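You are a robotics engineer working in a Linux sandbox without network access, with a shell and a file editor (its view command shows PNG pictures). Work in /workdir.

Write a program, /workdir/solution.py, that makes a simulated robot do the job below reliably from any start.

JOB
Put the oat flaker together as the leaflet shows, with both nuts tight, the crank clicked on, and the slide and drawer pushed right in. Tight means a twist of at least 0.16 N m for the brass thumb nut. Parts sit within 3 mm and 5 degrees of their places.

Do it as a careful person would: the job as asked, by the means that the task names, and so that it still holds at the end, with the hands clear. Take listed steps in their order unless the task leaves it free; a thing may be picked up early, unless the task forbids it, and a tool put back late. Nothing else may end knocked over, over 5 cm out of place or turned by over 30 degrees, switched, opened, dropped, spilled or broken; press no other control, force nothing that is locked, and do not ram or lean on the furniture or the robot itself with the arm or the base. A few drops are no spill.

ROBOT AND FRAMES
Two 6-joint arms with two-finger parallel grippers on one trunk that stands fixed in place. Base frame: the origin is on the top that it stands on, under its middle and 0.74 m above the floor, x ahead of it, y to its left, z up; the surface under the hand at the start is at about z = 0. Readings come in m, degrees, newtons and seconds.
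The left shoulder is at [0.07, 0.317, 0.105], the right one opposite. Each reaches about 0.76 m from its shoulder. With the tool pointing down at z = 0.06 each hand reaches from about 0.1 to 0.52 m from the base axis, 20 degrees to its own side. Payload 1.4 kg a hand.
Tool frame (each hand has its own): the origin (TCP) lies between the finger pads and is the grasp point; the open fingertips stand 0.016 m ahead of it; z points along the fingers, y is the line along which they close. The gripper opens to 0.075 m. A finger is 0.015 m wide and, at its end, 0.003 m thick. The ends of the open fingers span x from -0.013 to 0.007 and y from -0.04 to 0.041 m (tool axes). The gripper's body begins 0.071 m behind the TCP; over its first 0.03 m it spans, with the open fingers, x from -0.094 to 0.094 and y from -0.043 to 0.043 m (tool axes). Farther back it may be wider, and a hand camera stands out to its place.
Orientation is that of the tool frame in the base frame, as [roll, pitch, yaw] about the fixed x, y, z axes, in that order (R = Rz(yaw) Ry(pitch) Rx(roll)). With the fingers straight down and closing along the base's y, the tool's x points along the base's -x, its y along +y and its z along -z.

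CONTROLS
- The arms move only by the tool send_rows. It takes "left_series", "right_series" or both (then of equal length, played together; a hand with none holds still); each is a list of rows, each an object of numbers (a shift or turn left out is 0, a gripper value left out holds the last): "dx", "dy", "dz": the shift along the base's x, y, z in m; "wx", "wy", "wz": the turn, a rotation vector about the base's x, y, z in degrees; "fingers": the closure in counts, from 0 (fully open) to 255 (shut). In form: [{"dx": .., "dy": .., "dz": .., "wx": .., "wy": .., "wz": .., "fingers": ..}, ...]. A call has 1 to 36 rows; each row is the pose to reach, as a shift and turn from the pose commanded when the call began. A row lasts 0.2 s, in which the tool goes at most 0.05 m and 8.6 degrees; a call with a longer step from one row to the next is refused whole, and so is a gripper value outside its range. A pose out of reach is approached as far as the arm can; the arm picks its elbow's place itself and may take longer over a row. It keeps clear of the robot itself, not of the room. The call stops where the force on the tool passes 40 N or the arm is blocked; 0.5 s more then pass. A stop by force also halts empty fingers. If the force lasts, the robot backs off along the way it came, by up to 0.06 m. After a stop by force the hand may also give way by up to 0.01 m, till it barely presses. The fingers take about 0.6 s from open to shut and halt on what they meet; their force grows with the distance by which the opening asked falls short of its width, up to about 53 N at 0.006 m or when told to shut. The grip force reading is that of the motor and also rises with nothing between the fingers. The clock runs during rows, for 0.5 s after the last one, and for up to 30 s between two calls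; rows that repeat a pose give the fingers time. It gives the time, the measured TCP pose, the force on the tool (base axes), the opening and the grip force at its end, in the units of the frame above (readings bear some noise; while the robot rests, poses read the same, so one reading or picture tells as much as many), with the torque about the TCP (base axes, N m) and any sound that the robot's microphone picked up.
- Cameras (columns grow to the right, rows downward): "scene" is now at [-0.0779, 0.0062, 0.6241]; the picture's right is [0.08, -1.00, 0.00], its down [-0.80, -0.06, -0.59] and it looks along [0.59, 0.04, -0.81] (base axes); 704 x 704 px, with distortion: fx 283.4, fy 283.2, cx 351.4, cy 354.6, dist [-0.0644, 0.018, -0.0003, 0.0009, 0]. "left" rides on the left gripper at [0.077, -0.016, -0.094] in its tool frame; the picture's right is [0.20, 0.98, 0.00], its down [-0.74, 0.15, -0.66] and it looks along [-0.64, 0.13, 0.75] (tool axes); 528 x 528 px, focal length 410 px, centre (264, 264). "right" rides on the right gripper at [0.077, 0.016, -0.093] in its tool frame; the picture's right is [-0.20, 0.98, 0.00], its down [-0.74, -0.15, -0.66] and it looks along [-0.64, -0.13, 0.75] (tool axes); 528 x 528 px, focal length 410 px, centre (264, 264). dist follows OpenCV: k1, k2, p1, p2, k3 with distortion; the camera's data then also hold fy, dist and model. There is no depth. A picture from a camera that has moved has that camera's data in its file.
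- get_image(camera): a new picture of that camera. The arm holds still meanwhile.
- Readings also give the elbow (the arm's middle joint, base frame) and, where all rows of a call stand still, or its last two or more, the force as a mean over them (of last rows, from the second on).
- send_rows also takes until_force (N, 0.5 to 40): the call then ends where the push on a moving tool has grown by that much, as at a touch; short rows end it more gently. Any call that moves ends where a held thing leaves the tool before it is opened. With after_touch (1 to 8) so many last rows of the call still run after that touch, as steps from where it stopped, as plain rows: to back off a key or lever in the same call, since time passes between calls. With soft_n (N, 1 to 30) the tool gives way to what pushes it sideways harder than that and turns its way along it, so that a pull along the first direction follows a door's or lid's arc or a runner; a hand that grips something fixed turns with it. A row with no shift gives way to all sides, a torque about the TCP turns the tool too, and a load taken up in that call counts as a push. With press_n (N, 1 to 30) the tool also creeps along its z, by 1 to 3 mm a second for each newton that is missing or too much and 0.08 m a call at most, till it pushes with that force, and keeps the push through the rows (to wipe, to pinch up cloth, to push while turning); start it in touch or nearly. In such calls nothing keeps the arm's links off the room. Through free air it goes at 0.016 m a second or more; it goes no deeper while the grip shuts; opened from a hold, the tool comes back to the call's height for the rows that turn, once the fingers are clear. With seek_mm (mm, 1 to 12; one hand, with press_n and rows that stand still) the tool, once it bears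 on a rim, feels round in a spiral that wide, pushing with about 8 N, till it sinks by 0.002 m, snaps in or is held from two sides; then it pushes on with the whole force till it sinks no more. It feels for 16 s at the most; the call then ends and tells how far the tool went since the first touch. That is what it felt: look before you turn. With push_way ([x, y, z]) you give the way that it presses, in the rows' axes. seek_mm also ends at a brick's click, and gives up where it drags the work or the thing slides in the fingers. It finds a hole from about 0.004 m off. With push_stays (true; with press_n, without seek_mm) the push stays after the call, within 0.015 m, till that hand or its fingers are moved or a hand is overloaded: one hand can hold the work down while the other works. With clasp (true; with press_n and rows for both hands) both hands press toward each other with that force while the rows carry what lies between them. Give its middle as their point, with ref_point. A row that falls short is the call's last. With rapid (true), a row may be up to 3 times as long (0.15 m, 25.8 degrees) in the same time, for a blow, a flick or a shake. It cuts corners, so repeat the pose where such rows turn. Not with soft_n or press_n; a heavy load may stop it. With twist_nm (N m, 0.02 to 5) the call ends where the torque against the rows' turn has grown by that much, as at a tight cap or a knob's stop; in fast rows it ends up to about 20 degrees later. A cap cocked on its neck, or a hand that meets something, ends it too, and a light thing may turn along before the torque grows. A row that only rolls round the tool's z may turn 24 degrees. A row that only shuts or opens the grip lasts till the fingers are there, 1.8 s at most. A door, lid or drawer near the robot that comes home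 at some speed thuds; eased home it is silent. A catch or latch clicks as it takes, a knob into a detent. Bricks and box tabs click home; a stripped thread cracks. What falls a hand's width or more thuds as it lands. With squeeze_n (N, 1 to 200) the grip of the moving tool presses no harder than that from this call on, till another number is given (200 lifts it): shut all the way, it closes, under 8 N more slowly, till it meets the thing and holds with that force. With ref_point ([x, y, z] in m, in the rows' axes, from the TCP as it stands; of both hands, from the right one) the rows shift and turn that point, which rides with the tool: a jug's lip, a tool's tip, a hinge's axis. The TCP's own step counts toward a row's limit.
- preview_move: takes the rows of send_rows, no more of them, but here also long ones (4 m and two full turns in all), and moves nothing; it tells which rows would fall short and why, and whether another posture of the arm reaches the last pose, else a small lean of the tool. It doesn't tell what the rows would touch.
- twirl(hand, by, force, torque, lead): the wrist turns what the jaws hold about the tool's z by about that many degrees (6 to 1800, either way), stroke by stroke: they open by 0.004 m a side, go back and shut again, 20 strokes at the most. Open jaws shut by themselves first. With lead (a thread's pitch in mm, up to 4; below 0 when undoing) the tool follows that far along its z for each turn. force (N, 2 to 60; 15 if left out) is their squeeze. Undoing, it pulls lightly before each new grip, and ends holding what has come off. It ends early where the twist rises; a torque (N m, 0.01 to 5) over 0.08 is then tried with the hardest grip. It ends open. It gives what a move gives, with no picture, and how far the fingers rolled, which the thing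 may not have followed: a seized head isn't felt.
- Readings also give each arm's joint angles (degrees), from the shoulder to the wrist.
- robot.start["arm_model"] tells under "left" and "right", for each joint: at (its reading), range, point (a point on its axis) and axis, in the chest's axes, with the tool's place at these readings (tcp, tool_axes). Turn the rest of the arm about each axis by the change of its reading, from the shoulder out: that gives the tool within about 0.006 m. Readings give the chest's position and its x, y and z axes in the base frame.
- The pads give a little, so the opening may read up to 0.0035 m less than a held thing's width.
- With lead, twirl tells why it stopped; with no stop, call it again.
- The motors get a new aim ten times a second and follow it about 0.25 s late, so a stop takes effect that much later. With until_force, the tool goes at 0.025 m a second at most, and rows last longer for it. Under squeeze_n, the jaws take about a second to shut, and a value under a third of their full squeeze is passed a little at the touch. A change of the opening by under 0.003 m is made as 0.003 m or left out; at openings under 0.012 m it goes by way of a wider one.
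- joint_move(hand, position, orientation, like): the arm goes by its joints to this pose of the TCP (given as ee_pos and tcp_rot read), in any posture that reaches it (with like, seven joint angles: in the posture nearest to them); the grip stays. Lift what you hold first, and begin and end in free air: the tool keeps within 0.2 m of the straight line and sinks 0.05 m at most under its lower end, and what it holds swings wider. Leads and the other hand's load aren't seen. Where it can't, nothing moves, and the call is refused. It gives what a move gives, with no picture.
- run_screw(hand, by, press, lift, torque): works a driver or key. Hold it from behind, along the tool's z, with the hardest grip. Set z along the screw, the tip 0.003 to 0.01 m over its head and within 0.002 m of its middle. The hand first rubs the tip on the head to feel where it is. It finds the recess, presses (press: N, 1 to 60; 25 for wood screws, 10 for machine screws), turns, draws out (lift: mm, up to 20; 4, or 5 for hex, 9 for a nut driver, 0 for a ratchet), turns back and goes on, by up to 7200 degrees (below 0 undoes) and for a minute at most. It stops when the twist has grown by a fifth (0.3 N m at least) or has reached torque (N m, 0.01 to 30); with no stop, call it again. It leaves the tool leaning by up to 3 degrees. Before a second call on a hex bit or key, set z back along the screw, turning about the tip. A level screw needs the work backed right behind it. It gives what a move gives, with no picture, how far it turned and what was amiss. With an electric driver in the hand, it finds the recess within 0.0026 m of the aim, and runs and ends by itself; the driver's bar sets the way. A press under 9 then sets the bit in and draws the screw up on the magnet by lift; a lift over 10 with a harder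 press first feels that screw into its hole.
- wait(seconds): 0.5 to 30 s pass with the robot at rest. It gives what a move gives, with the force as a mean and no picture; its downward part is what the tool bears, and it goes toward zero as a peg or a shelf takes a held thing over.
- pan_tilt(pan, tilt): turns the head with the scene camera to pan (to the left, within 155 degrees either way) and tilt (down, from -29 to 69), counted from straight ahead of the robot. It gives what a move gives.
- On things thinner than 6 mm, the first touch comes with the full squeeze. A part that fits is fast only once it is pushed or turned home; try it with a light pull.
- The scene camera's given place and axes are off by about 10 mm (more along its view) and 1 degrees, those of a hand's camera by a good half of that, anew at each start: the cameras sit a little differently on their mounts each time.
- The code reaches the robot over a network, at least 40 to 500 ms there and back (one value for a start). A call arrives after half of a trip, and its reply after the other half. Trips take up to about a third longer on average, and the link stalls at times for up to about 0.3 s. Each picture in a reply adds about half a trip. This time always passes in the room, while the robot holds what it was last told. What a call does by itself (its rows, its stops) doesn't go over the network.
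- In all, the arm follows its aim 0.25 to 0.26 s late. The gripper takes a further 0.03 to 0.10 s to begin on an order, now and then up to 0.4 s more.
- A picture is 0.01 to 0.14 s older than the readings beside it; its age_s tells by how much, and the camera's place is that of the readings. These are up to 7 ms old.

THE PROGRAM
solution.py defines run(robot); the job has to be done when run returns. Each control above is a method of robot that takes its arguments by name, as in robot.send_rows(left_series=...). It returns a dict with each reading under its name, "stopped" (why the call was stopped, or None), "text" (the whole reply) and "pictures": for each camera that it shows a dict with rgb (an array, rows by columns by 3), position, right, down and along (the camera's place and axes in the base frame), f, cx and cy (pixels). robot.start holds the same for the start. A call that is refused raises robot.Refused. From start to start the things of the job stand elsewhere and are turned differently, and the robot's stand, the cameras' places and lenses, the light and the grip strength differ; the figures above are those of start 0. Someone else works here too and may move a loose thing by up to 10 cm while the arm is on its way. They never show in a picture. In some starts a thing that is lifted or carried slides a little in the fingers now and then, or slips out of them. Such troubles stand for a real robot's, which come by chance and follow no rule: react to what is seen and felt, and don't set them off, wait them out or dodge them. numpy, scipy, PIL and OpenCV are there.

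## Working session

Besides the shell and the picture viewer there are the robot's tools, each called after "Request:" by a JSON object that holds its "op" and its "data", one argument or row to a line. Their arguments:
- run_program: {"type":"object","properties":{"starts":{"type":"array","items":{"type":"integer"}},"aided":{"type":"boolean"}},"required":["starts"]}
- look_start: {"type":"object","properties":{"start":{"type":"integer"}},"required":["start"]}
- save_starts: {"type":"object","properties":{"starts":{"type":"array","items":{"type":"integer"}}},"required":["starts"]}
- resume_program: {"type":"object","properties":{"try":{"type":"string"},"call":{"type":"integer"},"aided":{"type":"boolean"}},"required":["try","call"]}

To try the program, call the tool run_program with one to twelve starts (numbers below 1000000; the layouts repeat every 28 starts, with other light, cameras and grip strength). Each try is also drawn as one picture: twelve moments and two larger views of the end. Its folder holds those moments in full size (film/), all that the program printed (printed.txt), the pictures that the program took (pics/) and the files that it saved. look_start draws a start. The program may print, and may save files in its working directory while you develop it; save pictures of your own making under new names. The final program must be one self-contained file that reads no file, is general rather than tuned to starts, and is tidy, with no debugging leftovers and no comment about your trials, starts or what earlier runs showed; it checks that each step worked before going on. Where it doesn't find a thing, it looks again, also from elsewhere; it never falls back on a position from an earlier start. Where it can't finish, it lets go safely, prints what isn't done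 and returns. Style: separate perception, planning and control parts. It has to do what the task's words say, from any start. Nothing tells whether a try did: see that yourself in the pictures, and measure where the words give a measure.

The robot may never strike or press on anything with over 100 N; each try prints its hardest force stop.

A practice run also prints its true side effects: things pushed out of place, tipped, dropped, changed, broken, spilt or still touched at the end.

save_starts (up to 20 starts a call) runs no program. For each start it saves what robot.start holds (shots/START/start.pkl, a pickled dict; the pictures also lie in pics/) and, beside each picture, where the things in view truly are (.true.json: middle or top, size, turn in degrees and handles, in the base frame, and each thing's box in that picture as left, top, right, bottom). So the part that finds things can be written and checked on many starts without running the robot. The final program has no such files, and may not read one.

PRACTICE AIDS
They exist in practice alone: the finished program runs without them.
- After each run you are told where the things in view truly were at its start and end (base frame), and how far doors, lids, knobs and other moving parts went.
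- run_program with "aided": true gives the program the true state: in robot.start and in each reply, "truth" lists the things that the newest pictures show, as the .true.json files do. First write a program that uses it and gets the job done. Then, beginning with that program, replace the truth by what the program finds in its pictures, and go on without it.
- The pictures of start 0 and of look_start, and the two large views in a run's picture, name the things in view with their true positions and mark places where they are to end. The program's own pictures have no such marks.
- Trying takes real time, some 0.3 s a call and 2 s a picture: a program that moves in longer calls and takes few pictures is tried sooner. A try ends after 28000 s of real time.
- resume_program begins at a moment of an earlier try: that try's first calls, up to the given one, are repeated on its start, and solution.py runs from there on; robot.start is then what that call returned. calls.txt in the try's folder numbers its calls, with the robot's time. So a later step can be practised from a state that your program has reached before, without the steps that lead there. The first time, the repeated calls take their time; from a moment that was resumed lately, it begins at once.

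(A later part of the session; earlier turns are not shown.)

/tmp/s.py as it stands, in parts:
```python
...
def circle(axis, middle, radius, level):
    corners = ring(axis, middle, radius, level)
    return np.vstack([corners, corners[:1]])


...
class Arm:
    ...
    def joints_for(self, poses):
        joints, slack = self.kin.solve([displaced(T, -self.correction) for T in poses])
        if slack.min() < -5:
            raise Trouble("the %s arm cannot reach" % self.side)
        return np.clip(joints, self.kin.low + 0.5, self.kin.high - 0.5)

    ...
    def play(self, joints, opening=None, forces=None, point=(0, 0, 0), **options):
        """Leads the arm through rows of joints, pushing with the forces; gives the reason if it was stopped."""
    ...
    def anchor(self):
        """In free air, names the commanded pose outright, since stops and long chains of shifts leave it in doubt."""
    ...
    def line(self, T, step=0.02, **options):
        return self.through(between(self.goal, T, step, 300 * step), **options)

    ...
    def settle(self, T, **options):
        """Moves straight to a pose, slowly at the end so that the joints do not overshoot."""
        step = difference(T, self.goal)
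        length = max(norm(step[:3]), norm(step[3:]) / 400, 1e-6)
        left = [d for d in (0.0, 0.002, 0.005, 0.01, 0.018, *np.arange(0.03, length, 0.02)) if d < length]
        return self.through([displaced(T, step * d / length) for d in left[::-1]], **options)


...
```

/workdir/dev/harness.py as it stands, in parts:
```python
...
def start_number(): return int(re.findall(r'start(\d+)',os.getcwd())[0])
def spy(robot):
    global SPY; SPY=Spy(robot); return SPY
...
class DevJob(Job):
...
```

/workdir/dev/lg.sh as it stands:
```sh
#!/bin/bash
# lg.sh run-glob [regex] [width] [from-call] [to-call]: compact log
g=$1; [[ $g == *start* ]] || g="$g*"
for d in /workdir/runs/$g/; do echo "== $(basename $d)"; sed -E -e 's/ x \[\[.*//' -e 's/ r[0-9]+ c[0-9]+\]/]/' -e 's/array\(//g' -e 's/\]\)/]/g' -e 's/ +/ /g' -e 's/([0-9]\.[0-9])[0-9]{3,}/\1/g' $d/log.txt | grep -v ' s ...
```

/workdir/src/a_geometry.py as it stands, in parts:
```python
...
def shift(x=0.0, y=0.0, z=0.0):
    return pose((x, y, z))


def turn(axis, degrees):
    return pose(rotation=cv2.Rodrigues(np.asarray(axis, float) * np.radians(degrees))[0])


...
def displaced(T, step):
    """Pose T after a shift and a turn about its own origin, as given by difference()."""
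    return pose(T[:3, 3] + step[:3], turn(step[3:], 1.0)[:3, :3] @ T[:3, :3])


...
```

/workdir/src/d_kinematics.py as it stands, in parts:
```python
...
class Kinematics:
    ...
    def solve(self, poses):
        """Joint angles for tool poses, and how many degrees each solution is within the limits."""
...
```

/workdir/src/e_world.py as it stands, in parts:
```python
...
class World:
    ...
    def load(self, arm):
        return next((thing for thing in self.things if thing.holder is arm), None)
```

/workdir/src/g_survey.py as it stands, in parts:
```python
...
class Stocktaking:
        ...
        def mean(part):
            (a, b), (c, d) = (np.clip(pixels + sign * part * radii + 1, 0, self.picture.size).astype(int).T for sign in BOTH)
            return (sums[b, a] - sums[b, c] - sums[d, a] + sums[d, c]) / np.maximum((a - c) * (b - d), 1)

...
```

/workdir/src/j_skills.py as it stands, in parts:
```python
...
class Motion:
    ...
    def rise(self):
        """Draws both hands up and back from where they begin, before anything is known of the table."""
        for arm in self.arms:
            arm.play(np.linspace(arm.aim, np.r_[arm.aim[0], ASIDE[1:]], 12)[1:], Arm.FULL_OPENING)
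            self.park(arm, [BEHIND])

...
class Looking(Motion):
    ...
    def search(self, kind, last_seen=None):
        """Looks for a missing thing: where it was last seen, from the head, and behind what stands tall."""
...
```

View /workdir/view/a.png

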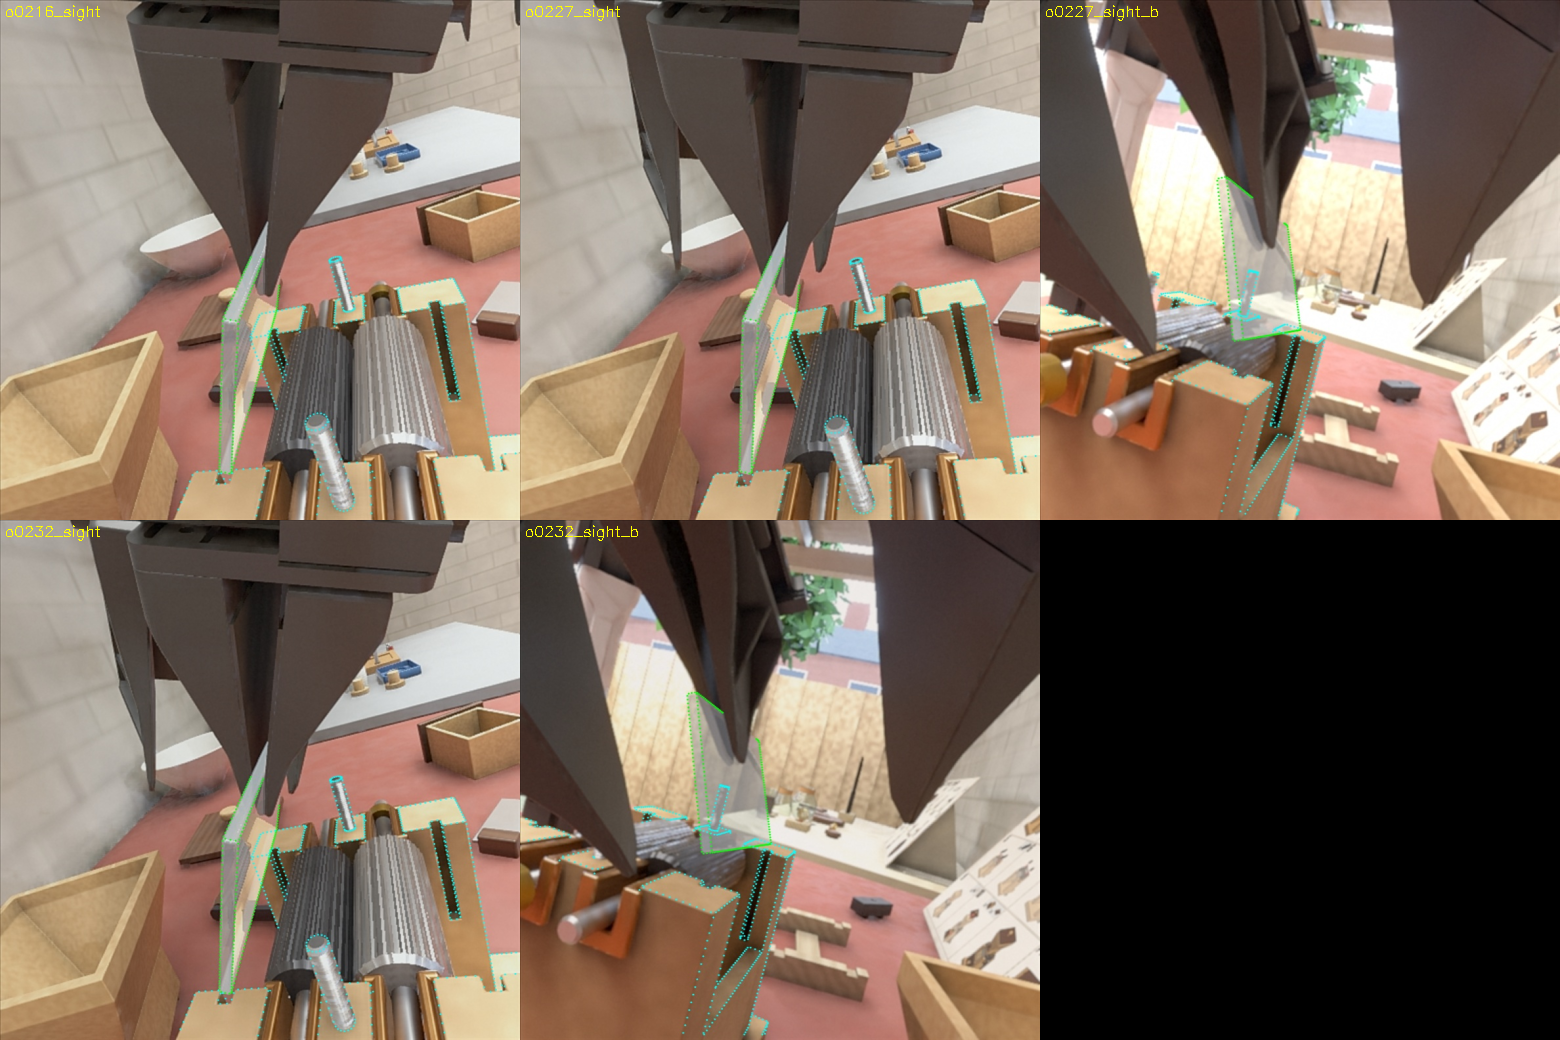

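```bash
cd /workdir; grep -E ' sag ' runs/040_start28/log.txt | cut -c1-110 | sed -n '1,24p'; python3 - <<'E'
import re,glob,numpy as np
for f in sorted(glob.glob('/workdir/runs/040_start*/log.txt')+glob.glob('/workdir/runs/037_start*/log.txt')):
    H=[[float(v) for v in re.search(r'hover \[(.*?)\]',l).group(1).split()] for l in open(f) if ' hover [' in l]
    if H: H=np.array(H); print(f.split('/')[-2],len(H),H.mean(0).round(1)[:3],H.std(0).round(1)[:3])
E
```

```text
[67 129s r120 c17] sag [-0.1   0.4  -0.19  0.27 -0.01 -0.18] [-0.    0.24  0.18  0.05 -0.02  0.  ]
[86 154s r146 c19] sag [ 0.11  0.63 -0.78  0.68 -0.09 -0.21] [-0.    0.29  0.2   0.21  0.11 -0.  ]
[105 185s r176 c20] sag [-0.    0.51 -0.33  0.6   0.18 -0.14] [-0.    0.22  0.23  0.37  0.18 -0.  ]
[128 221s r214 c22] sag [ 0.06  0.34  0.07  0.32  0.43 -0.29] [-0.    0.27  0.23  0.39  0.33 -0.  ]
[132 228s r222 c22] sag [-0.01  0.43 -0.22  0.51  0.18 -0.4 ] [-0.    0.27  0.23  0.39  0.33 -0.  ]
[139 240s r239 c23] sag [ 0.09  0.26  0.05  0.23  0.23 -0.35] [-0.    0.27  0.23  0.39  0.33 -0.  ]
[162 275s r274 c26] sag [-0.39 -0.02  0.67 -0.17 -0.27 -0.5 ] [-0.    0.26  0.19  0.06  0.35 -0.07]
[187 314s r317 c28] sag [-0.27 -0.17  0.38  0.19 -0.11 -0.28] [-0.    0.22  0.25  0.87  0.34 -0.22]
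[216 363s r376 c31] sag [-0.13 -0.09  0.38  0.02  0.11 -0.39] [-0.    0.27  0.27  0.72  0.12 -0.12]
[220 370s r385 c32] sag [-0.29 -0.17  0.66 -0.03 -0.39 -0.47] [-0.    0.27  0.27  0.72  0.12 -0.12]
[227 384s r403 c33] sag [-0.27 -0.41  0.64  0.04 -0.18 -0.51] [-0.    0.27  0.27  0.73  0.13 -0.12]
[232 391s r413 c33] sag [-0.33  0.06  0.14  0.27 -0.4  -0.54] [-0.    0.27  0.27  0.72  0.13 -0.12]
[237 398s r423 c34] sag [-0.39 -0.08  0.44  0.04 -0.29 -0.53] [-0.    0.27  0.27  0.72  0.13 -0.12]
[242 406s r434 c34] sag [-0.38  0.08  0.1   0.57 -0.23 -0.33] [-0.    0.27  0.27  0.72  0.13 -0.12]
[247 413s r444 c35] sag [-0.25 -0.33  0.32  0.12 -0.07 -0.4 ] [-0.    0.27  0.27  0.72  0.13 -0.12]
[252 420s r455 c35] sag [-0.23  0.02  0.39  0.03 -0.27 -0.4 ] [-0.    0.27  0.27  0.72  0.13 -0.12]
[257 427s r466 c36] sag [-0.13 -0.14  0.32  0.13  0.03 -0.28] [-0.    0.27  0.27  0.72  0.13 -0.12]
[262 435s r477 c36] sag [-0.26 -0.05  0.29  0.08 -0.05 -0.41] [-0.    0.27  0.27  0.72  0.13 -0.12]
[267 442s r488 c37] sag [-0.3  -0.08  0.41  0.05 -0.24 -0.54] [-0.    0.27  0.27  0.72  0.12 -0.12]
[272 449s r499 c37] sag [-0.06 -0.44  0.73 -0.3   0.07 -0.08] [-0.    0.27  0.27  0.72  0.13 -0.12]
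[396 823s r766 c51] sag [-0.24 -0.16  0.43  0.07  0.09 -0.07] [-0.    0.27  0.27  0.72  0.13 -0.12]
[400 830s r774 c52] sag [-0.03  0.01 -0.11  0.42  0.14 -0.33] [-0.    0.26  0.27  0.72  0.13 -0.12]
037_start12 3 [-0.6 -0.1 -2.9] [0.5 0.3 0.7]
037_start2 29 [-0.8 -0.  -1.5] [1.1 0.9 2.5]
037_start20 37 [-0.9  0.6 -1.8] [1.1 1.1 1.7]
037_start24 11 [-0.6 -0.1 -0.7] [1.3 0.7 1.5]
037_start3 3 [ 0.3  1.3 -3.3] [1.  0.2 0.9]
037_start4 22 [-0.4 -0.1 -2.8] [1.6 1.1 2. ]
037_start7 22 [-0.5 -0.  -1.9] [1.1 0.8 1.9]
037_start9 91 [-1.3  1.3 -1.7] [0.8 0.9 1.1]
040_start28 22 [-2.2  0.4 -2.2] [1.  0.6 0.8]
040_start29 8 [-0.5 -0.1 -2.1] [1.3 0.4 1.4]
040_start34 2 [-0.5  0.4 -2.1] [0.  0.3 2. ]
040_start36 13 [-0.4  0.5 -2.1] [0.6 0.8 2.1]
040_start38 2 [ 1.5 -1.1 -2.8] [0.4 0.5 0.5]
040_start39 15 [-0.5 -0.4 -2.5] [1.5 0.8 1.5]
040_start40 16 [-0.6 -0.1 -0.5] [1.2 0.8 2. ]
```

```bash
cd /workdir; cat src/d_kinematics.py | sed -n 1,81p; cat > dev/exp1.py <<'E'
exec(open('/workdir/dev/harness.py').read())
def run(robot):
    s=DevJob(spy(robot)); s.rise(); R=np.random.default_rng(start_number()); data=[]
    for arm,side in zip(s.arms,BOTH):
        orig=arm._commands
        def spyc(joints,leads,arm=arm,orig=orig):
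            rec.append((arm.aim.copy(),arm.heading.copy(),np.array(joints))); return orig(joints,leads)
        arm._commands=spyc; rec=[]
        arm.play(np.linspace(arm.aim,np.array(ASIDE)*[side,1,1,1,1,1],10)[1:])
        for base in ((0.34,0.06,0.30),(0.3,0.25,0.2)):
            T0=shift(base[0],base[1]*side,base[2])@turn(Z,-45*side*(base[1]<0.1))@turn(Y,-40)@FINGERS_DOWN
            arm.play(np.linspace(arm.aim,arm.joints_for([T0])[0],20)[1:]); arm.anchor()
            for k in range(36):
                T=displaced(T0,R.normal(0,[0.012]*3+[5]*3)) if k%3==0 else displaced(arm.goal,R.normal(0,[0.003]*3+[1]*3))
                before=arm.nominal.solve(arm.read_pose)[0][0]; rec.clear()
                arm.settle(T)
                data.append(dict(side=side,k=k,base=base,before=before,rec=rec[-1],heading=arm.heading.copy(),aim=arm.aim.copy(),q=arm.nominal.solve(arm.read_pose)[0][0],cmd=arm.nominal.solve(arm.command)[0][0],force=arm.force,torque=arm.torque))
        arm.play(np.linspace(arm.aim,np.array(ASIDE)*[side,1,1,1,1,1],20)[1:])
    pickle.dump(data,open('fr.pkl','wb'))
E
```

```text
# =====================================================================================
# Kinematics
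# =====================================================================================


class Kinematics:
    """Closed-form model of one arm.  Joint rows are [base, shoulder, elbow, pitch, yaw, roll], as read.

    Its errors are the joints' offsets (6), the mount's and the tool's displacement (6 each) and the
    sag of three joints.  Without errors it is the model that the robot itself uses.
    """

    SHOULDER = np.array([0.02, 0.105])
    UPPER, FORE, FORE_BEND, WRIST = 0.264, float(np.hypot(0.245, 0.06)), 13.761, 0.074
    TCP_FROM_WRIST = np.array([0.044, 0.0, 0.1663])
    USUAL_ERRORS = np.r_[0, 0.2, 0.2, 0.7, 0, 0, np.zeros(4), -0.5, 0, -0.0004, 0, -0.0004, np.zeros(3), 1, 1, 1]
    ERROR_SPREADS = np.r_[1.5, 0.6, 0.8, 1.3, 1.5, 1.8, [0.002] * 3, 0.4, 0.6, 0.01, [0.0012] * 3, [0.2] * 3, [0.3] * 3]

    def __init__(self, description, errors=np.zeros(21)):
        self.description, self.errors = description, errors
        self.mount = displaced(shift(*description["point"][0][:2]), errors[6:12])
        self.tool = shift(*self.TCP_FROM_WRIST) @ displaced(np.eye(4), errors[12:18])
        limits = np.array(description["range"], float)[[0, 1, 3, 4, 5, 6]]
        limits[[0, 5]] *= np.sign(description["axis"][0][2])
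        self.low, self.high = limits.min(1), limits.max(1)
        self.low[4], self.high[4] = 15, 165

    def _misreading(self, q):
        a = np.radians(q)
        lean = a[:, 1:4].sum(1)
        slant = np.cos(lean) * np.cos(a[:, 4])
        sag = np.zeros_like(q)
        sag[:, 1] = self.errors[18] * (0.37 * np.sin(a[:, 1]) + 0.27 * np.sin(a[:, 1] + a[:, 2] - 0.24))
        sag[:, 3] = self.errors[19] * 0.64 * np.sin(lean)
        sag[:, 4] = -self.errors[20] * (0.25 * slant + 0.12 * np.tanh(10 * slant))
        return self.errors[:6] + sag

    def solve(self, poses):
        """Joint angles for tool poses, and how many degrees each solution is within the limits."""
        T = inverse(self.mount) @ np.asarray(poses).reshape(-1, 4, 4) @ inverse(self.tool)
        tx, tz, wrist = T[:, :3, 0], T[:, :3, 2], T[:, :3, 3]
        azimuth = np.arctan2(wrist[:, 1], wrist[:, 0])
        out = np.stack([np.cos(azimuth), np.sin(azimuth), 0 * azimuth], 1)
        lean = np.arctan2((tz * out).sum(1), tz[:, 2]) % (2 * np.pi)
        r = np.hypot(wrist[:, 0], wrist[:, 1]) - self.WRIST * np.sin(lean) - self.SHOULDER[0]
        h = wrist[:, 2] - self.WRIST * np.cos(lean) - self.SHOULDER[1]
        cosine = (r * r + h * h - self.UPPER ** 2 - self.FORE ** 2) / (2 * self.UPPER * self.FORE)
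        bend = np.arccos(np.clip(cosine, -1, 1))
        shoulder = np.arctan2(r, h) - np.arctan2(self.FORE * np.sin(bend), self.UPPER + self.FORE * np.cos(bend))
        hinge = out * np.cos(lean)[:, None] - Z * np.sin(lean)[:, None]
        yaw = np.arccos(np.clip((tz * np.cross(Z, out)).sum(1), -1, 1))
        roll = np.arctan2((np.cross(hinge, tx) * tz).sum(1), (hinge * tx).sum(1))
        true = np.degrees(np.stack([azimuth, shoulder, bend, lean - shoulder - bend, yaw, roll], 1))
        true += [0, 0, self.FORE_BEND, -self.FORE_BEND, 0, 0]
        q = true - self._misreading(true - self.errors[:6])
        margin = np.minimum(q - self.low, self.high - q).min(1)
        return q, np.minimum(margin, (0.965 - cosine) * 100)

    def chain(self, joints):
        """Tool poses, and the shoulder, elbow, pitch joint and wrist points, for rows of joints."""
        q = np.asarray(joints, float).reshape(-1, 6)
        a = np.radians(q + self._misreading(q))
        out = np.stack([np.cos(a[:, 0]), np.sin(a[:, 0]), 0 * a[:, 0]], 1)

        def link(angle):
            return out * np.sin(angle)[:, None] + Z * np.cos(angle)[:, None]

        lean = a[:, 1:4].sum(1)
        shoulder = out * self.SHOULDER[0] + Z * self.SHOULDER[1]
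        elbow = shoulder + self.UPPER * link(a[:, 1])
        pitch = elbow + self.FORE * link(a[:, 1] + a[:, 2] - np.radians(self.FORE_BEND))
        wrist = pitch + self.WRIST * link(lean)
        tz = link(lean) * np.sin(a[:, 4:5]) + np.cross(Z, out) * np.cos(a[:, 4:5])
        hinge = link(lean + np.pi / 2)
        tx = hinge * np.cos(a[:, 5:6]) + np.cross(tz, hinge) * np.sin(a[:, 5:6])
        T = np.tile(np.eye(4), (len(a), 1, 1))
        T[:, :3] = np.stack([tx, np.cross(tz, tx), tz, wrist], 2)
        return self.mount @ T @ self.tool, apply(self.mount, np.stack([shoulder, elbow, pitch, wrist], 1))

    def tool_pose(self, joints):
        return self.chain(joints)[0][0]
```

Request:
{"op": "run_program", "data": {
  "starts": [28,9,16,40]
}}

```text
start 28: the program ran to its end; ended at 252 s after 160 calls; force stops 0; side effects: none; picture: runs/041_start28/film.png
truly, at the start (base frame, m): bronze bush middle [0.239, 0.005, 0.011], turned -32.0 degrees; bronze bush middle [0.336, 0.433, 0.011], turned -167.0 degrees; bronze bush middle [0.25, 0.19, 0.011], turned -81.0 degrees; bronze bush middle [0.273, 0.601, 0.011], turned -26.0 degrees; long roller middle [0.386, 0.261, 0.024], turned -168.0 degrees; short roller middle [0.446, 0.28, 0.024], turned 12.0 degrees; clear guard middle [0.22, 0.431, 0.035], turned -99.0 degrees; bearing clamp middle [0.472, 0.466, 0.012], turned -42.0 degrees; clear guard middle [0.267, 0.423, 0.035], turned -99.0 degrees; bearing clamp middle [0.296, 0.317, 0.012], turned 73.0 degrees; oat hopper middle [0.539, 0.021, 0.056], turned -166.0 degrees; feed slide middle [0.234, -0.181, 0.009], turned 147.0 degrees; hopper lid middle [0.536, -0.271, 0.02], turned -86.0 degrees; flake drawer middle [0.227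, -0.362, 0.029], turned 21.0 degrees; brass thumb nut middle [0.119, -0.019, 0.008], turned 84.0 degrees; brass thumb nut middle [0.139, -0.115, 0.008], turned 13.0 degrees
truly, at the end (base frame, m): bronze bush middle [0.239, 0.005, 0.011], turned -32.0 degrees; bronze bush middle [0.336, 0.433, 0.011], turned -167.0 degrees; bronze bush middle [0.25, 0.19, 0.011], turned -81.0 degrees; bronze bush middle [0.273, 0.601, 0.011], turned -26.0 degrees; long roller middle [0.386, 0.261, 0.024], turned -168.0 degrees; short roller middle [0.446, 0.28, 0.024], turned 12.0 degrees; clear guard middle [0.22, 0.431, 0.035], turned -99.0 degrees; bearing clamp middle [0.472, 0.466, 0.012], turned -42.0 degrees; clear guard middle [0.267, 0.423, 0.035], turned -99.0 degrees; bearing clamp middle [0.296, 0.317, 0.012], turned 73.0 degrees; oat hopper middle [0.539, 0.021, 0.056], turned -166.0 degrees; feed slide middle [0.234, -0.181, 0.009], turned 147.0 degrees; hopper lid middle [0.536, -0.271, 0.02], turned -86.0 degrees; flake drawer middle [0.227, -0.362, 0.029], turned 21.0 degrees; brass thumb nut middle [0.119, -0.019, 0.008], turned 84.0 degrees; brass thumb nut middle [0.139, -0.115, 0.008], turned 13.0 degrees

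start 9: the program crashed; ended at 136 s after 88 calls; force stops 0; side effects: none; picture: runs/041_start9/film.png
truly, at the start (base frame, m): bronze bush middle [0.431, -0.014, 0.011], turned 15.0 degrees; bronze bush middle [0.305, 0.279, 0.011], turned -137.0 degrees; bronze bush middle [0.151, 0.254, 0.011], turned -170.0 degrees; long roller middle [0.403, 0.285, 0.024], turned -160.0 degrees; short roller middle [0.46, 0.312, 0.024], turned 20.0 degrees; clear guard middle [0.253, 0.402, 0.035], turned -111.0 degrees; bearing clamp middle [0.448, 0.46, 0.012], turned 14.0 degrees; clear guard middle [0.298, 0.385, 0.035], turned -111.0 degrees; bearing clamp middle [0.14, 0.491, 0.012], turned -150.0 degrees; oat hopper middle [0.597, 0.061, 0.056], turned 45.0 degrees; feed slide middle [0.284, -0.229, 0.009], turned 54.0 degrees; hopper lid middle [0.508, -0.235, 0.02], turned 66.0 degrees; flake drawer middle [0.309, -0.385, 0.029], turned 5.0 degrees; brass thumb nut middle [0.188, 0.101, 0.008], turned -28.0 degrees; brass thumb nut middle [0.192, 0.002, 0.008], turned 96.0 degrees; flaker crank middle [0.283, -0.03, 0.01], turned -25.0 degrees
truly, at the end (base frame, m): bronze bush middle [0.303, 0.487, 0.011], turned -53.0 degrees; bronze bush middle [0.431, -0.014, 0.011], turned 15.0 degrees; bronze bush middle [0.305, 0.279, 0.011], turned -137.0 degrees; bronze bush middle [0.151, 0.254, 0.011], turned -170.0 degrees; long roller middle [0.403, 0.285, 0.024], turned -160.0 degrees; short roller middle [0.46, 0.312, 0.024], turned 20.0 degrees; clear guard middle [0.253, 0.402, 0.035], turned -111.0 degrees; bearing clamp middle [0.448, 0.46, 0.012], turned 14.0 degrees; clear guard middle [0.298, 0.385, 0.035], turned -111.0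 degrees; oat hopper middle [0.597, 0.061, 0.056], turned 45.0 degrees; feed slide middle [0.284, -0.229, 0.009], turned 54.0 degrees; hopper lid middle [0.508, -0.235, 0.02], turned 66.0 degrees; flake drawer middle [0.309, -0.385, 0.029], turned 5.0 degrees; brass thumb nut middle [0.188, 0.101, 0.008], turned -28.0 degrees; brass thumb nut middle [0.192, 0.002, 0.008], turned 96.0 degrees; flaker crank middle [0.283, -0.03, 0.01], turned -25.0 degrees
Traceback (most recent call last):
  File "<string>", line 16, in run
  File "/workdir/src/i_control.py", line 138, in settle
    return self.through([displaced(T, step * d / length) for d in left[::-1]], **options)
           ~~~~~~~~~~~~^^^^^^^^^^^^^^^^^^^^^^^^^^^^^^^^^^^^^^^^^^^^^^^^^^^^^^^^^^^^^^^^^^
  File "/workdir/src/i_control.py", line 125, in through
    return self.play(self.joints_for(poses), **options)
                     ~~~~~~~~~~~~~~~^^^^^^^
  File "/workdir/src/i_control.py", line 62, in joints_for
    raise Trouble("the %s arm cannot reach" % self.side)
<run_path>.Trouble: the right arm cannot reach

start 16: the program crashed; ended at 25 s after 8 calls; force stops 0; side effects: none; picture: runs/041_start16/film.png
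truly, at the start (base frame, m): bronze bush middle [0.162, 0.149, 0.011], turned 32.0 degrees; bronze bush middle [0.254, 0.206, 0.011], turned -108.0 degrees; bronze bush middle [0.468, 0.038, 0.011], turned 79.0 degrees; bronze bush middle [0.457, 0.405, 0.011], turned -159.0 degrees; long roller middle [0.434, 0.17, 0.024], turned -169.0 degrees; short roller middle [0.494, 0.188, 0.024], turned 11.0 degrees; clear guard middle [0.354, 0.324, 0.035], turned -90.0 degrees; bearing clamp middle [0.259, 0.35, 0.012], turned 135.0 degrees; clear guard middle [0.402, 0.324, 0.035], turned -90.0 degrees; oat hopper middle [0.461, -0.175, 0.056], turned -173.0 degrees; feed slide middle [0.321, -0.31, 0.009], turned 51.0 degrees; hopper lid middle [0.563, -0.343, 0.02], turned -79.0 degrees; flake drawer middle [0.283, -0.439, 0.029], turned -98.0 degrees; brass thumb nut middle [0.191, -0.179, 0.008], turned 128.0 degrees; brass thumb nut middle [0.164, -0.232, 0.008], turned -99.0 degrees; flaker crank middle [0.307, -0.202, 0.01], turned 3.0 degrees
truly, at the end (base frame, m): bronze bush middle [0.162, 0.149, 0.011], turned 32.0 degrees; bronze bush middle [0.254, 0.206, 0.011], turned -108.0 degrees; bronze bush middle [0.468, 0.038, 0.011], turned 79.0 degrees; bronze bush middle [0.457, 0.405, 0.011], turned -159.0 degrees; long roller middle [0.434, 0.17, 0.024], turned -169.0 degrees; short roller middle [0.494, 0.188, 0.024], turned 11.0 degrees; clear guard middle [0.354, 0.324, 0.035], turned -90.0 degrees; bearing clamp middle [0.259, 0.35, 0.012], turned 135.0 degrees; clear guard middle [0.402, 0.324, 0.035], turned -90.0 degrees; bearing clamp middle [0.247, 0.439, 0.012], turned -9.0 degrees; oat hopper middle [0.461, -0.175, 0.056], turned -173.0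 degrees; feed slide middle [0.321, -0.31, 0.009], turned 51.0 degrees; hopper lid middle [0.563, -0.343, 0.02], turned -79.0 degrees; flake drawer middle [0.283, -0.439, 0.029], turned -98.0 degrees; brass thumb nut middle [0.191, -0.179, 0.008], turned 128.0 degrees; brass thumb nut middle [0.164, -0.232, 0.008], turned -99.0 degrees
Traceback (most recent call last):
  File "<string>", line 16, in run
  File "/workdir/src/i_control.py", line 138, in settle
    return self.through([displaced(T, step * d / length) for d in left[::-1]], **options)
           ~~~~~~~~~~~~^^^^^^^^^^^^^^^^^^^^^^^^^^^^^^^^^^^^^^^^^^^^^^^^^^^^^^^^^^^^^^^^^^
  File "/workdir/src/i_control.py", line 125, in through
    return self.play(self.joints_for(poses), **options)
                     ~~~~~~~~~~~~~~~^^^^^^^
  File "/workdir/src/i_control.py", line 62, in joints_for
    raise Trouble("the %s arm cannot reach" % self.side)
<run_path>.Trouble: the left arm cannot reach

start 40: the program crashed; ended at 166 s after 100 calls; force stops 0; side effects: none; picture: runs/041_start40/film.png
truly, at the start (base frame, m): bronze bush middle [0.101, 0.066, 0.011], turned -95.0 degrees; bronze bush middle [0.474, -0.126, 0.011], turned -31.0 degrees; bronze bush middle [0.233, 0.14, 0.011], turned 89.0 degrees; bronze bush middle [0.234, 0.067, 0.011], turned 81.0 degrees; long roller middle [0.403, 0.058, 0.024], turned -145.0 degrees; short roller middle [0.451, 0.098, 0.024], turned 35.0 degrees; clear guard middle [0.365, 0.296, 0.035], turned -79.0 degrees; bearing clamp middle [0.19, 0.229, 0.012], turned -107.0 degrees; clear guard middle [0.412, 0.306, 0.035], turned -79.0 degrees; bearing clamp middle [0.489, 0.359, 0.012], turned -132.0 degrees; oat hopper middle [0.592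, -0.155, 0.056], turned -119.0 degrees; feed slide middle [0.338, -0.345, 0.009], turned 100.0 degrees; hopper lid middle [0.582, -0.341, 0.02], turned -35.0 degrees; flake drawer middle [0.382, -0.509, 0.029], turned -126.0 degrees; brass thumb nut middle [0.149, -0.184, 0.008], turned 10.0 degrees; brass thumb nut middle [0.233, -0.4, 0.008], turned -86.0 degrees
truly, at the end (base frame, m): bronze bush middle [0.101, 0.066, 0.011], turned -95.0 degrees; bronze bush middle [0.474, -0.126, 0.011], turned -31.0 degrees; bronze bush middle [0.233, 0.14, 0.011], turned 89.0 degrees; bronze bush middle [0.234, 0.067, 0.011], turned 81.0 degrees; long roller middle [0.403, 0.058, 0.024], turned -145.0 degrees; short roller middle [0.451, 0.098, 0.024], turned 35.0 degrees; clear guard middle [0.365, 0.296, 0.035], turned -79.0 degrees; bearing clamp middle [0.19, 0.229, 0.012], turned -107.0 degrees; clear guard middle [0.412, 0.306, 0.035], turned -79.0 degrees; bearing clamp middle [0.489, 0.359, 0.012], turned -132.0 degrees; oat hopper middle [0.592, -0.155, 0.056], turned -119.0 degrees; feed slide middle [0.338, -0.345, 0.009], turned 100.0 degrees; hopper lid middle [0.582, -0.341, 0.02], turned -35.0 degrees; flake drawer middle [0.382, -0.509, 0.029], turned -126.0 degrees; brass thumb nut middle [0.149, -0.184, 0.008], turned 10.0 degrees; brass thumb nut middle [0.233, -0.4, 0.008], turned -86.0 degrees
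Traceback (most recent call last):
  File "<string>", line 16, in run
  File "/workdir/src/i_control.py", line 138, in settle
    return self.through([displaced(T, step * d / length) for d in left[::-1]], **options)
           ~~~~~~~~~~~~^^^^^^^^^^^^^^^^^^^^^^^^^^^^^^^^^^^^^^^^^^^^^^^^^^^^^^^^^^^^^^^^^^
  File "/workdir/src/i_control.py", line 125, in through
    return self.play(self.joints_for(poses), **options)
                     ~~~~~~~~~~~~~~~^^^^^^^
  File "/workdir/src/i_control.py", line 62, in joints_for
    raise Trouble("the %s arm cannot reach" % self.side)
<run_path>.Trouble: the right arm cannot reach
```

```bash
cd /workdir; sed -i 's/(0.34,0.06,0.30),(0.3,0.25,0.2)/(0.34,0.09,0.22),(0.3,0.25,0.17)/; s/turn(Y,-40)/turn(Y,-42)/; s/                arm.settle(T)/                try: arm.settle(T)\n                except Trouble: continue/' dev/exp1.py
cat > dev/fr.py <<'E'
import pickle,glob,sys,numpy as np
np.set_printoptions(precision=2,suppress=True,linewidth=170)
for f in sorted(glob.glob('/workdir/runs/04[12]*/fr.pkl')):
    D=pickle.load(open(f,'rb'))
    for side in (1,-1):
        d=[r for r in D if r['side']==side]
        lag=np.array([r['cmd']-r['q'] for r in d]); h=np.array([r['heading'] for r in d]); err=np.array([r['q']-r['aim'] for r in d])
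        out=[]
        for j in range(6):
            A=np.c_[h[:,j],np.ones(len(d))]; c=np.linalg.lstsq(A,lag[:,j],rcond=None)[0]; out.append((*c,(lag[:,j]-A@c).std(),np.sqrt((err[:,j]**2).mean())))
        out=np.array(out).T
        print(f.split('/')[-2],side,'fric',out[0],'bias',out[1],'sd',out[2],'now',out[3])
E
python3 dev/fr.py
```

```text
041_start28 1 fric [0.17 0.36 0.4  0.48 0.36 0.29] bias [ 0.02 -0.07 -0.01 -0.02 -0.02  0.02] sd [0.15 0.25 0.35 0.27 0.19 0.15] now [0.18 0.26 0.35 0.29 0.19 0.16]
041_start28 -1 fric [0.21 0.36 0.42 0.32 0.38 0.32] bias [ 0.03 -0.05 -0.07 -0.02  0.08  0.03] sd [0.17 0.22 0.3  0.23 0.23 0.17] now [0.18 0.23 0.31 0.24 0.25 0.18]
```

Request:
{"op": "run_program", "data": {
  "starts": [9,16,40]
}}

```text
start 9: the program ran to its end; ended at 233 s after 160 calls; force stops 0; side effects: none; picture: runs/042_start9/film.png
truly, at the start (base frame, m): bronze bush middle [0.431, -0.014, 0.011], turned 15.0 degrees; bronze bush middle [0.305, 0.279, 0.011], turned -137.0 degrees; bronze bush middle [0.151, 0.254, 0.011], turned -170.0 degrees; long roller middle [0.403, 0.285, 0.024], turned -160.0 degrees; short roller middle [0.46, 0.312, 0.024], turned 20.0 degrees; clear guard middle [0.253, 0.402, 0.035], turned -111.0 degrees; bearing clamp middle [0.448, 0.46, 0.012], turned 14.0 degrees; clear guard middle [0.298, 0.385, 0.035], turned -111.0 degrees; bearing clamp middle [0.14, 0.491, 0.012], turned -150.0 degrees; oat hopper middle [0.597, 0.061, 0.056], turned 45.0 degrees; feed slide middle [0.284, -0.229, 0.009], turned 54.0 degrees; hopper lid middle [0.508, -0.235, 0.02], turned 66.0 degrees; flake drawer middle [0.309, -0.385, 0.029], turned 5.0 degrees; brass thumb nut middle [0.188,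 0.101, 0.008], turned -28.0 degrees; brass thumb nut middle [0.192, 0.002, 0.008], turned 96.0 degrees; flaker crank middle [0.283, -0.03, 0.01], turned -25.0 degrees
truly, at the end (base frame, m): bronze bush middle [0.303, 0.487, 0.011], turned -53.0 degrees; bronze bush middle [0.431, -0.014, 0.011], turned 15.0 degrees; bronze bush middle [0.305, 0.279, 0.011], turned -137.0 degrees; bronze bush middle [0.151, 0.254, 0.011], turned -170.0 degrees; long roller middle [0.403, 0.285, 0.024], turned -160.0 degrees; short roller middle [0.46, 0.312, 0.024], turned 20.0 degrees; clear guard middle [0.253, 0.402, 0.035], turned -111.0 degrees; bearing clamp middle [0.448, 0.46, 0.012], turned 14.0 degrees; clear guard middle [0.298, 0.385, 0.035], turned -111.0 degrees; oat hopper middle [0.597, 0.061, 0.056], turned 45.0 degrees; feed slide middle [0.284, -0.229, 0.009], turned 54.0 degrees; hopper lid middle [0.508, -0.235, 0.02], turned 66.0 degrees; flake drawer middle [0.309, -0.385, 0.029], turned 5.0 degrees; brass thumb nut middle [0.188, 0.101, 0.008], turned -28.0 degrees; brass thumb nut middle [0.192, 0.002, 0.008], turned 96.0 degrees; flaker crank middle [0.283, -0.03, 0.01], turned -25.0 degrees

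start 16: the program ran to its end; ended at 274 s after 160 calls; force stops 0; side effects: none; picture: runs/042_start16/film.png
truly, at the start (base frame, m): bronze bush middle [0.162, 0.149, 0.011], turned 32.0 degrees; bronze bush middle [0.254, 0.206, 0.011], turned -108.0 degrees; bronze bush middle [0.468, 0.038, 0.011], turned 79.0 degrees; bronze bush middle [0.457, 0.405, 0.011], turned -159.0 degrees; long roller middle [0.434, 0.17, 0.024], turned -169.0 degrees; short roller middle [0.494, 0.188, 0.024], turned 11.0 degrees; clear guard middle [0.354, 0.324, 0.035], turned -90.0 degrees; bearing clamp middle [0.259, 0.35, 0.012], turned 135.0 degrees; clear guard middle [0.402, 0.324, 0.035], turned -90.0 degrees; oat hopper middle [0.461, -0.175, 0.056], turned -173.0 degrees; feed slide middle [0.321, -0.31, 0.009], turned 51.0 degrees; hopper lid middle [0.563, -0.343, 0.02], turned -79.0 degrees; flake drawer middle [0.283, -0.439, 0.029], turned -98.0 degrees; brass thumb nut middle [0.191, -0.179, 0.008], turned 128.0 degrees; brass thumb nut middle [0.164, -0.232, 0.008], turned -99.0 degrees; flaker crank middle [0.307, -0.202, 0.01], turned 3.0 degrees
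truly, at the end (base frame, m): bronze bush middle [0.162, 0.149, 0.011], turned 32.0 degrees; bronze bush middle [0.254, 0.206, 0.011], turned -108.0 degrees; bronze bush middle [0.468, 0.038, 0.011], turned 79.0 degrees; bronze bush middle [0.457, 0.405, 0.011], turned -159.0 degrees; long roller middle [0.434, 0.17, 0.024], turned -169.0 degrees; short roller middle [0.494, 0.188, 0.024], turned 11.0 degrees; clear guard middle [0.354, 0.324, 0.035], turned -90.0 degrees; bearing clamp middle [0.259, 0.35, 0.012], turned 135.0 degrees; clear guard middle [0.402, 0.324, 0.035], turned -90.0 degrees; bearing clamp middle [0.247, 0.439, 0.012], turned -9.0 degrees; oat hopper middle [0.461, -0.175, 0.056], turned -173.0 degrees; feed slide middle [0.321, -0.31, 0.009], turned 51.0 degrees; hopper lid middle [0.563, -0.343, 0.02], turned -79.0 degrees; flake drawer middle [0.283, -0.439, 0.029], turned -98.0 degrees; brass thumb nut middle [0.191, -0.179, 0.008], turned 128.0 degrees; brass thumb nut middle [0.164, -0.232, 0.008], turned -99.0 degrees

start 40: the program ran to its end; ended at 259 s after 160 calls; force stops 0; side effects: none; picture: runs/042_start40/film.png
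truly, at the start (base frame, m): bronze bush middle [0.101, 0.066, 0.011], turned -95.0 degrees; bronze bush middle [0.474, -0.126, 0.011], turned -31.0 degrees; bronze bush middle [0.233, 0.14, 0.011], turned 89.0 degrees; bronze bush middle [0.234, 0.067, 0.011], turned 81.0 degrees; long roller middle [0.403, 0.058, 0.024], turned -145.0 degrees; short roller middle [0.451, 0.098, 0.024], turned 35.0 degrees; clear guard middle [0.365, 0.296, 0.035], turned -79.0 degrees; bearing clamp middle [0.19, 0.229, 0.012], turned -107.0 degrees; clear guard middle [0.412, 0.306, 0.035], turned -79.0 degrees; bearing clamp middle [0.489, 0.359, 0.012], turned -132.0 degrees; oat hopper middle [0.592, -0.155, 0.056], turned -119.0 degrees; feed slide middle [0.338, -0.345, 0.009], turned 100.0 degrees; hopper lid middle [0.582, -0.341, 0.02], turned -35.0 degrees; flake drawer middle [0.382, -0.509, 0.029], turned -126.0 degrees; brass thumb nut middle [0.149, -0.184, 0.008], turned 10.0 degrees; brass thumb nut middle [0.233, -0.4, 0.008], turned -86.0 degrees
truly, at the end (base frame, m): bronze bush middle [0.101, 0.066, 0.011], turned -95.0 degrees; bronze bush middle [0.474, -0.126, 0.011], turned -31.0 degrees; bronze bush middle [0.233, 0.14, 0.011], turned 89.0 degrees; bronze bush middle [0.234, 0.067, 0.011], turned 81.0 degrees; long roller middle [0.403, 0.058, 0.024], turned -145.0 degrees; short roller middle [0.451, 0.098, 0.024], turned 35.0 degrees; clear guard middle [0.365, 0.296, 0.035], turned -79.0 degrees; bearing clamp middle [0.19, 0.229, 0.012], turned -107.0 degrees; clear guard middle [0.412, 0.306, 0.035], turned -79.0 degrees; bearing clamp middle [0.489, 0.359, 0.012], turned -132.0 degrees; oat hopper middle [0.592, -0.155, 0.056], turned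 -119.0 degrees; feed slide middle [0.338, -0.345, 0.009], turned 100.0 degrees; hopper lid middle [0.582, -0.341, 0.02], turned -35.0 degrees; flake drawer middle [0.382, -0.509, 0.029], turned -126.0 degrees; brass thumb nut middle [0.149, -0.184, 0.008], turned 10.0 degrees; brass thumb nut middle [0.233, -0.4, 0.008], turned -86.0 degrees
```

```bash
cd /workdir; python3 dev/fr.py; cat > dev/fr2.py <<'E'
import pickle,glob,sys,numpy as np,cv2
np.set_printoptions(precision=2,suppress=True,linewidth=170)
D=[r for f in sorted(glob.glob('/workdir/runs/04[12]*/fr.pkl')) for r in pickle.load(open(f,'rb'))]
im=np.full((1000,1500,3),255,np.uint8)
for j in range(6):
    ox,oy=250+500*(j%3),250+500*(j//3)
    cv2.line(im,(ox-240,oy),(ox+240,oy),(0,0,0)); cv2.line(im,(ox,oy-240),(ox,oy+240),(0,0,0))
    for g in (-1,-.5,.5,1): cv2.line(im,(ox-240,int(oy-200*g)),(ox+240,int(oy-200*g)),(200,200,200)); cv2.line(im,(int(ox+2*g*60),oy-240),(int(ox+2*g*60),oy+240),(200,200,200))
    for r in D:
        x=(r['cmd']-r['before'])[j]; y=(r['cmd']-r['q'])[j]
        cv2.circle(im,(int(ox+np.clip(x,-4,4)*60),int(oy-np.clip(y,-1.2,1.2)*200)),2,(0,0,255) if r['k']%3==0 else (255,0,0),-1)
cv2.imwrite('/workdir/view/a.png',im)
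E
python3 dev/fr2.py
```

```text
041_start28 1 fric [0.17 0.36 0.4  0.48 0.36 0.29] bias [ 0.02 -0.07 -0.01 -0.02 -0.02  0.02] sd [0.15 0.25 0.35 0.27 0.19 0.15] now [0.18 0.26 0.35 0.29 0.19 0.16]
041_start28 -1 fric [0.21 0.36 0.42 0.32 0.38 0.32] bias [ 0.03 -0.05 -0.07 -0.02  0.08  0.03] sd [0.17 0.22 0.3  0.23 0.23 0.17] now [0.18 0.23 0.31 0.24 0.25 0.18]
042_start16 1 fric [0.21 0.36 0.5  0.44 0.3  0.29] bias [ 0.   -0.04 -0.01 -0.07  0.02 -0.01] sd [0.17 0.19 0.2  0.19 0.21 0.16] now [0.18 0.19 0.21 0.21 0.22 0.17]
042_start16 -1 fric [0.22 0.33 0.42 0.39 0.29 0.28] bias [-0.02 -0.03 -0.08 -0.04 -0.    0.01] sd [0.16 0.19 0.19 0.19 0.21 0.17] now [0.17 0.19 0.21 0.19 0.21 0.17]
042_start40 1 fric [0.22 0.31 0.49 0.49 0.4  0.3 ] bias [-0.   -0.08 -0.03 -0.03  0.   -0.01] sd [0.16 0.2  0.2  0.19 0.24 0.17] now [0.17 0.22 0.21 0.22 0.25 0.17]
042_start40 -1 fric [0.24 0.29 0.46 0.46 0.38 0.3 ] bias [-0.02 -0.05 -0.08  0.01  0.   -0.05] sd [0.14 0.2  0.21 0.19 0.2  0.15] now [0.14 0.21 0.22 0.21 0.21 0.16]
042_start9 1 fric [0.2  0.35 0.49 0.38 0.27 0.26] bias [ 0.04 -0.03 -0.11 -0.04  0.02  0.03] sd [0.18 0.22 0.26 0.25 0.22 0.17] now [0.19 0.22 0.29 0.25 0.23 0.17]
042_start9 -1 fric [0.26 0.34 0.51 0.43 0.38 0.32] bias [-0.07 -0.06 -0.06 -0.03 -0.03 -0.04] sd [0.21 0.2  0.21 0.19 0.24 0.18] now [0.22 0.21 0.23 0.2  0.25 0.2 ]
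```

View /workdir/view/a.png

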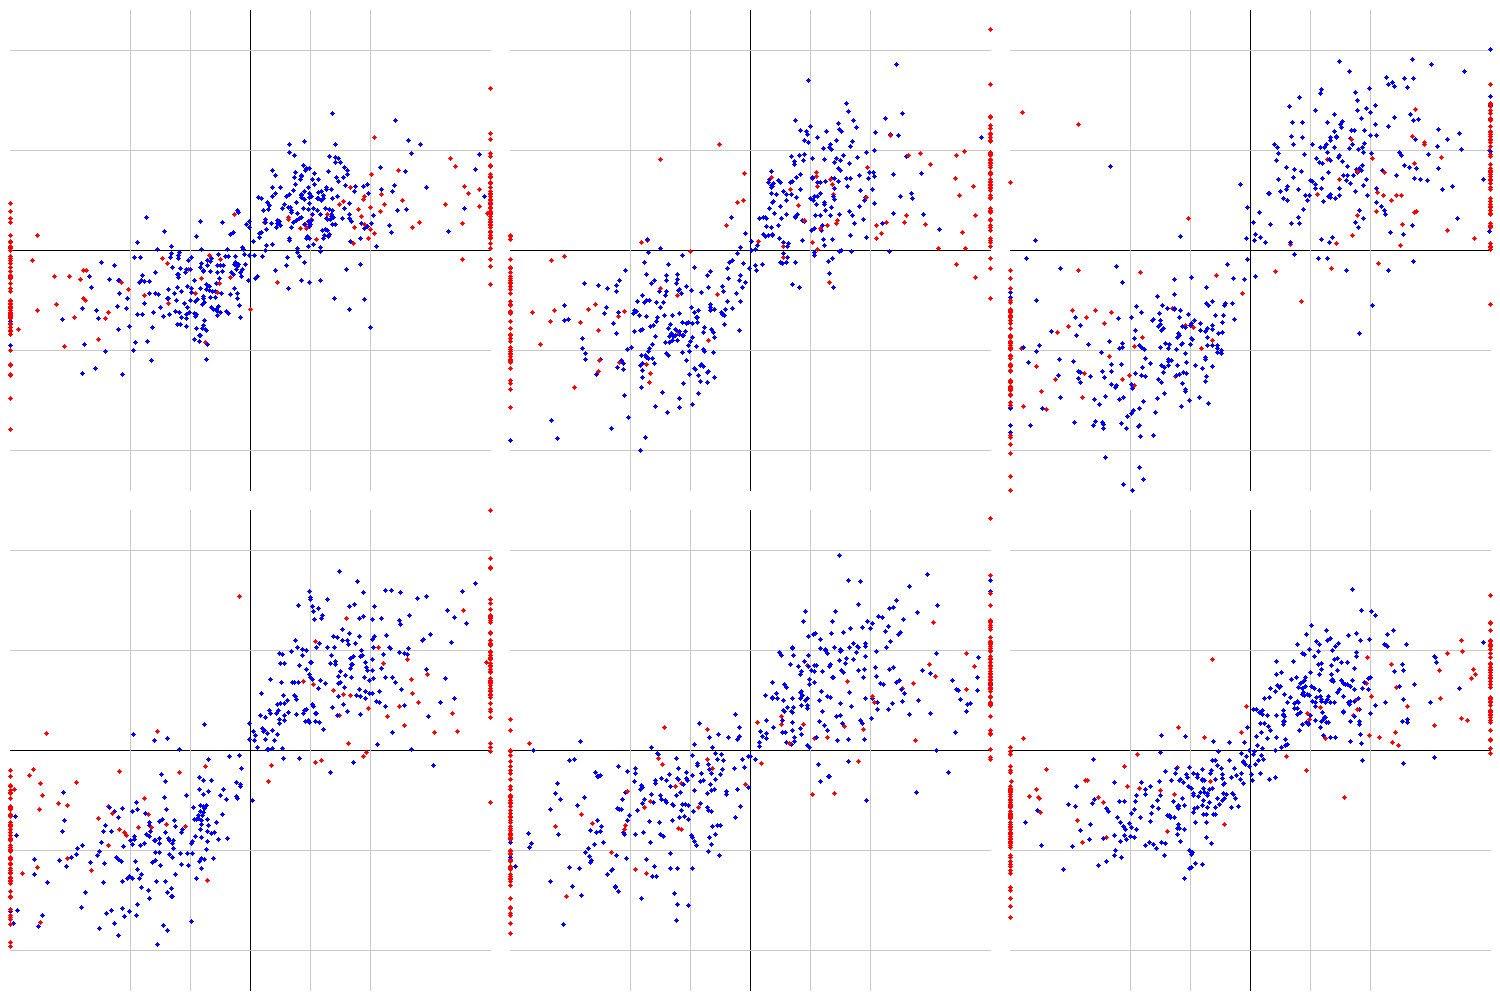

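```bash
cd /workdir; cat > dev/fr3.py <<'E'
import pickle,glob,sys,numpy as np,cv2
np.set_printoptions(precision=2,suppress=True,linewidth=170)
S=[]
for f in sorted(glob.glob('/workdir/runs/04[12]*/fr.pkl')):
    D=pickle.load(open(f,'rb'))
    for side in (1,-1):
        for base in set(r['base'] for r in D):
            d=[r for r in D if r['side']==side and r['base']==base]
            S.append((np.array([r['q']-r['aim'] for r in d]),np.array([r['heading'] for r in d]),d))
for lag in (1,2,3,5,10,20):
    a=np.vstack([e[lag:] for e,_,_ in S]); b=np.vstack([e[:-lag] for e,_,_ in S]); print(lag,(a*b).mean(0)/(a*a).mean(0))
same=np.vstack([h[1:]*h[:-1]>0.5 for _,h,_ in S]); a=np.vstack([e[1:] for e,_,_ in S]); b=np.vstack([e[:-1] for e,_,_ in S])
print('same dir',(a*b*same).sum(0)/(a*a*same).sum(0),'other',(a*b*~same).sum(0)/(a*a*~same).sum(0))
print(np.corrcoef(a.T))
print('rms first 3',np.sqrt((np.vstack([e[:3] for e,_,_ in S])**2).mean(0)),'last 10',np.sqrt((np.vstack([e[-10:] for e,_,_ in S])**2).mean(0)))
E
python3 dev/fr3.py; dev/lg.sh 040_start28 'call|ODD' 200 | head -5; sed -n '205,222p' runs/040_start28/calls.txt | cut -c1-150
```

```text
1 [0.25 0.14 0.26 0.2  0.07 0.18]
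2 [0.16 0.01 0.1  0.01 0.07 0.14]
3 [0.08 0.06 0.11 0.09 0.05 0.05]
5 [0.04 0.1  0.04 0.07 0.04 0.02]
10 [ 0.04  0.08  0.09 -0.02  0.04  0.05]
20 [0.14 0.07 0.05 0.04 0.03 0.06]
same dir [0.33 0.38 0.33 0.25 0.04 0.22] other [ 0.17 -0.07  0.21  0.14  0.11  0.14]
[[ 1.   -0.02  0.02  0.05  0.66  0.52]
 [-0.02  1.   -0.58  0.42 -0.04  0.02]
 [ 0.02 -0.58  1.   -0.69  0.05 -0.02]
 [ 0.05  0.42 -0.69  1.    0.01  0.08]
 [ 0.66 -0.04  0.05  0.01  1.    0.55]
 [ 0.52  0.02 -0.02  0.08  0.55  1.  ]]
rms first 3 [0.16 0.19 0.24 0.22 0.21 0.18] last 10 [0.18 0.21 0.24 0.24 0.22 0.18]
== 040_start28
[1107 3158s] GAVE UP Traceback (most recent call last):
205 345.9 s send_rows
206 346.1 s get_image
207 350.1 s send_rows
208 350.3 s get_image
209 352.4 s send_rows
210 353.5 s send_rows
211 354.8 s send_rows
212 355.0 s get_image
213 360.7 s send_rows
214 360.9 s get_image
215 362.7 s send_rows
216 362.9 s get_image
217 366.7 s send_rows
218 368.2 s send_rows
219 369.5 s send_rows
220 369.6 s get_image
221 373.4 s send_rows
222 375.0 s send_rows
```

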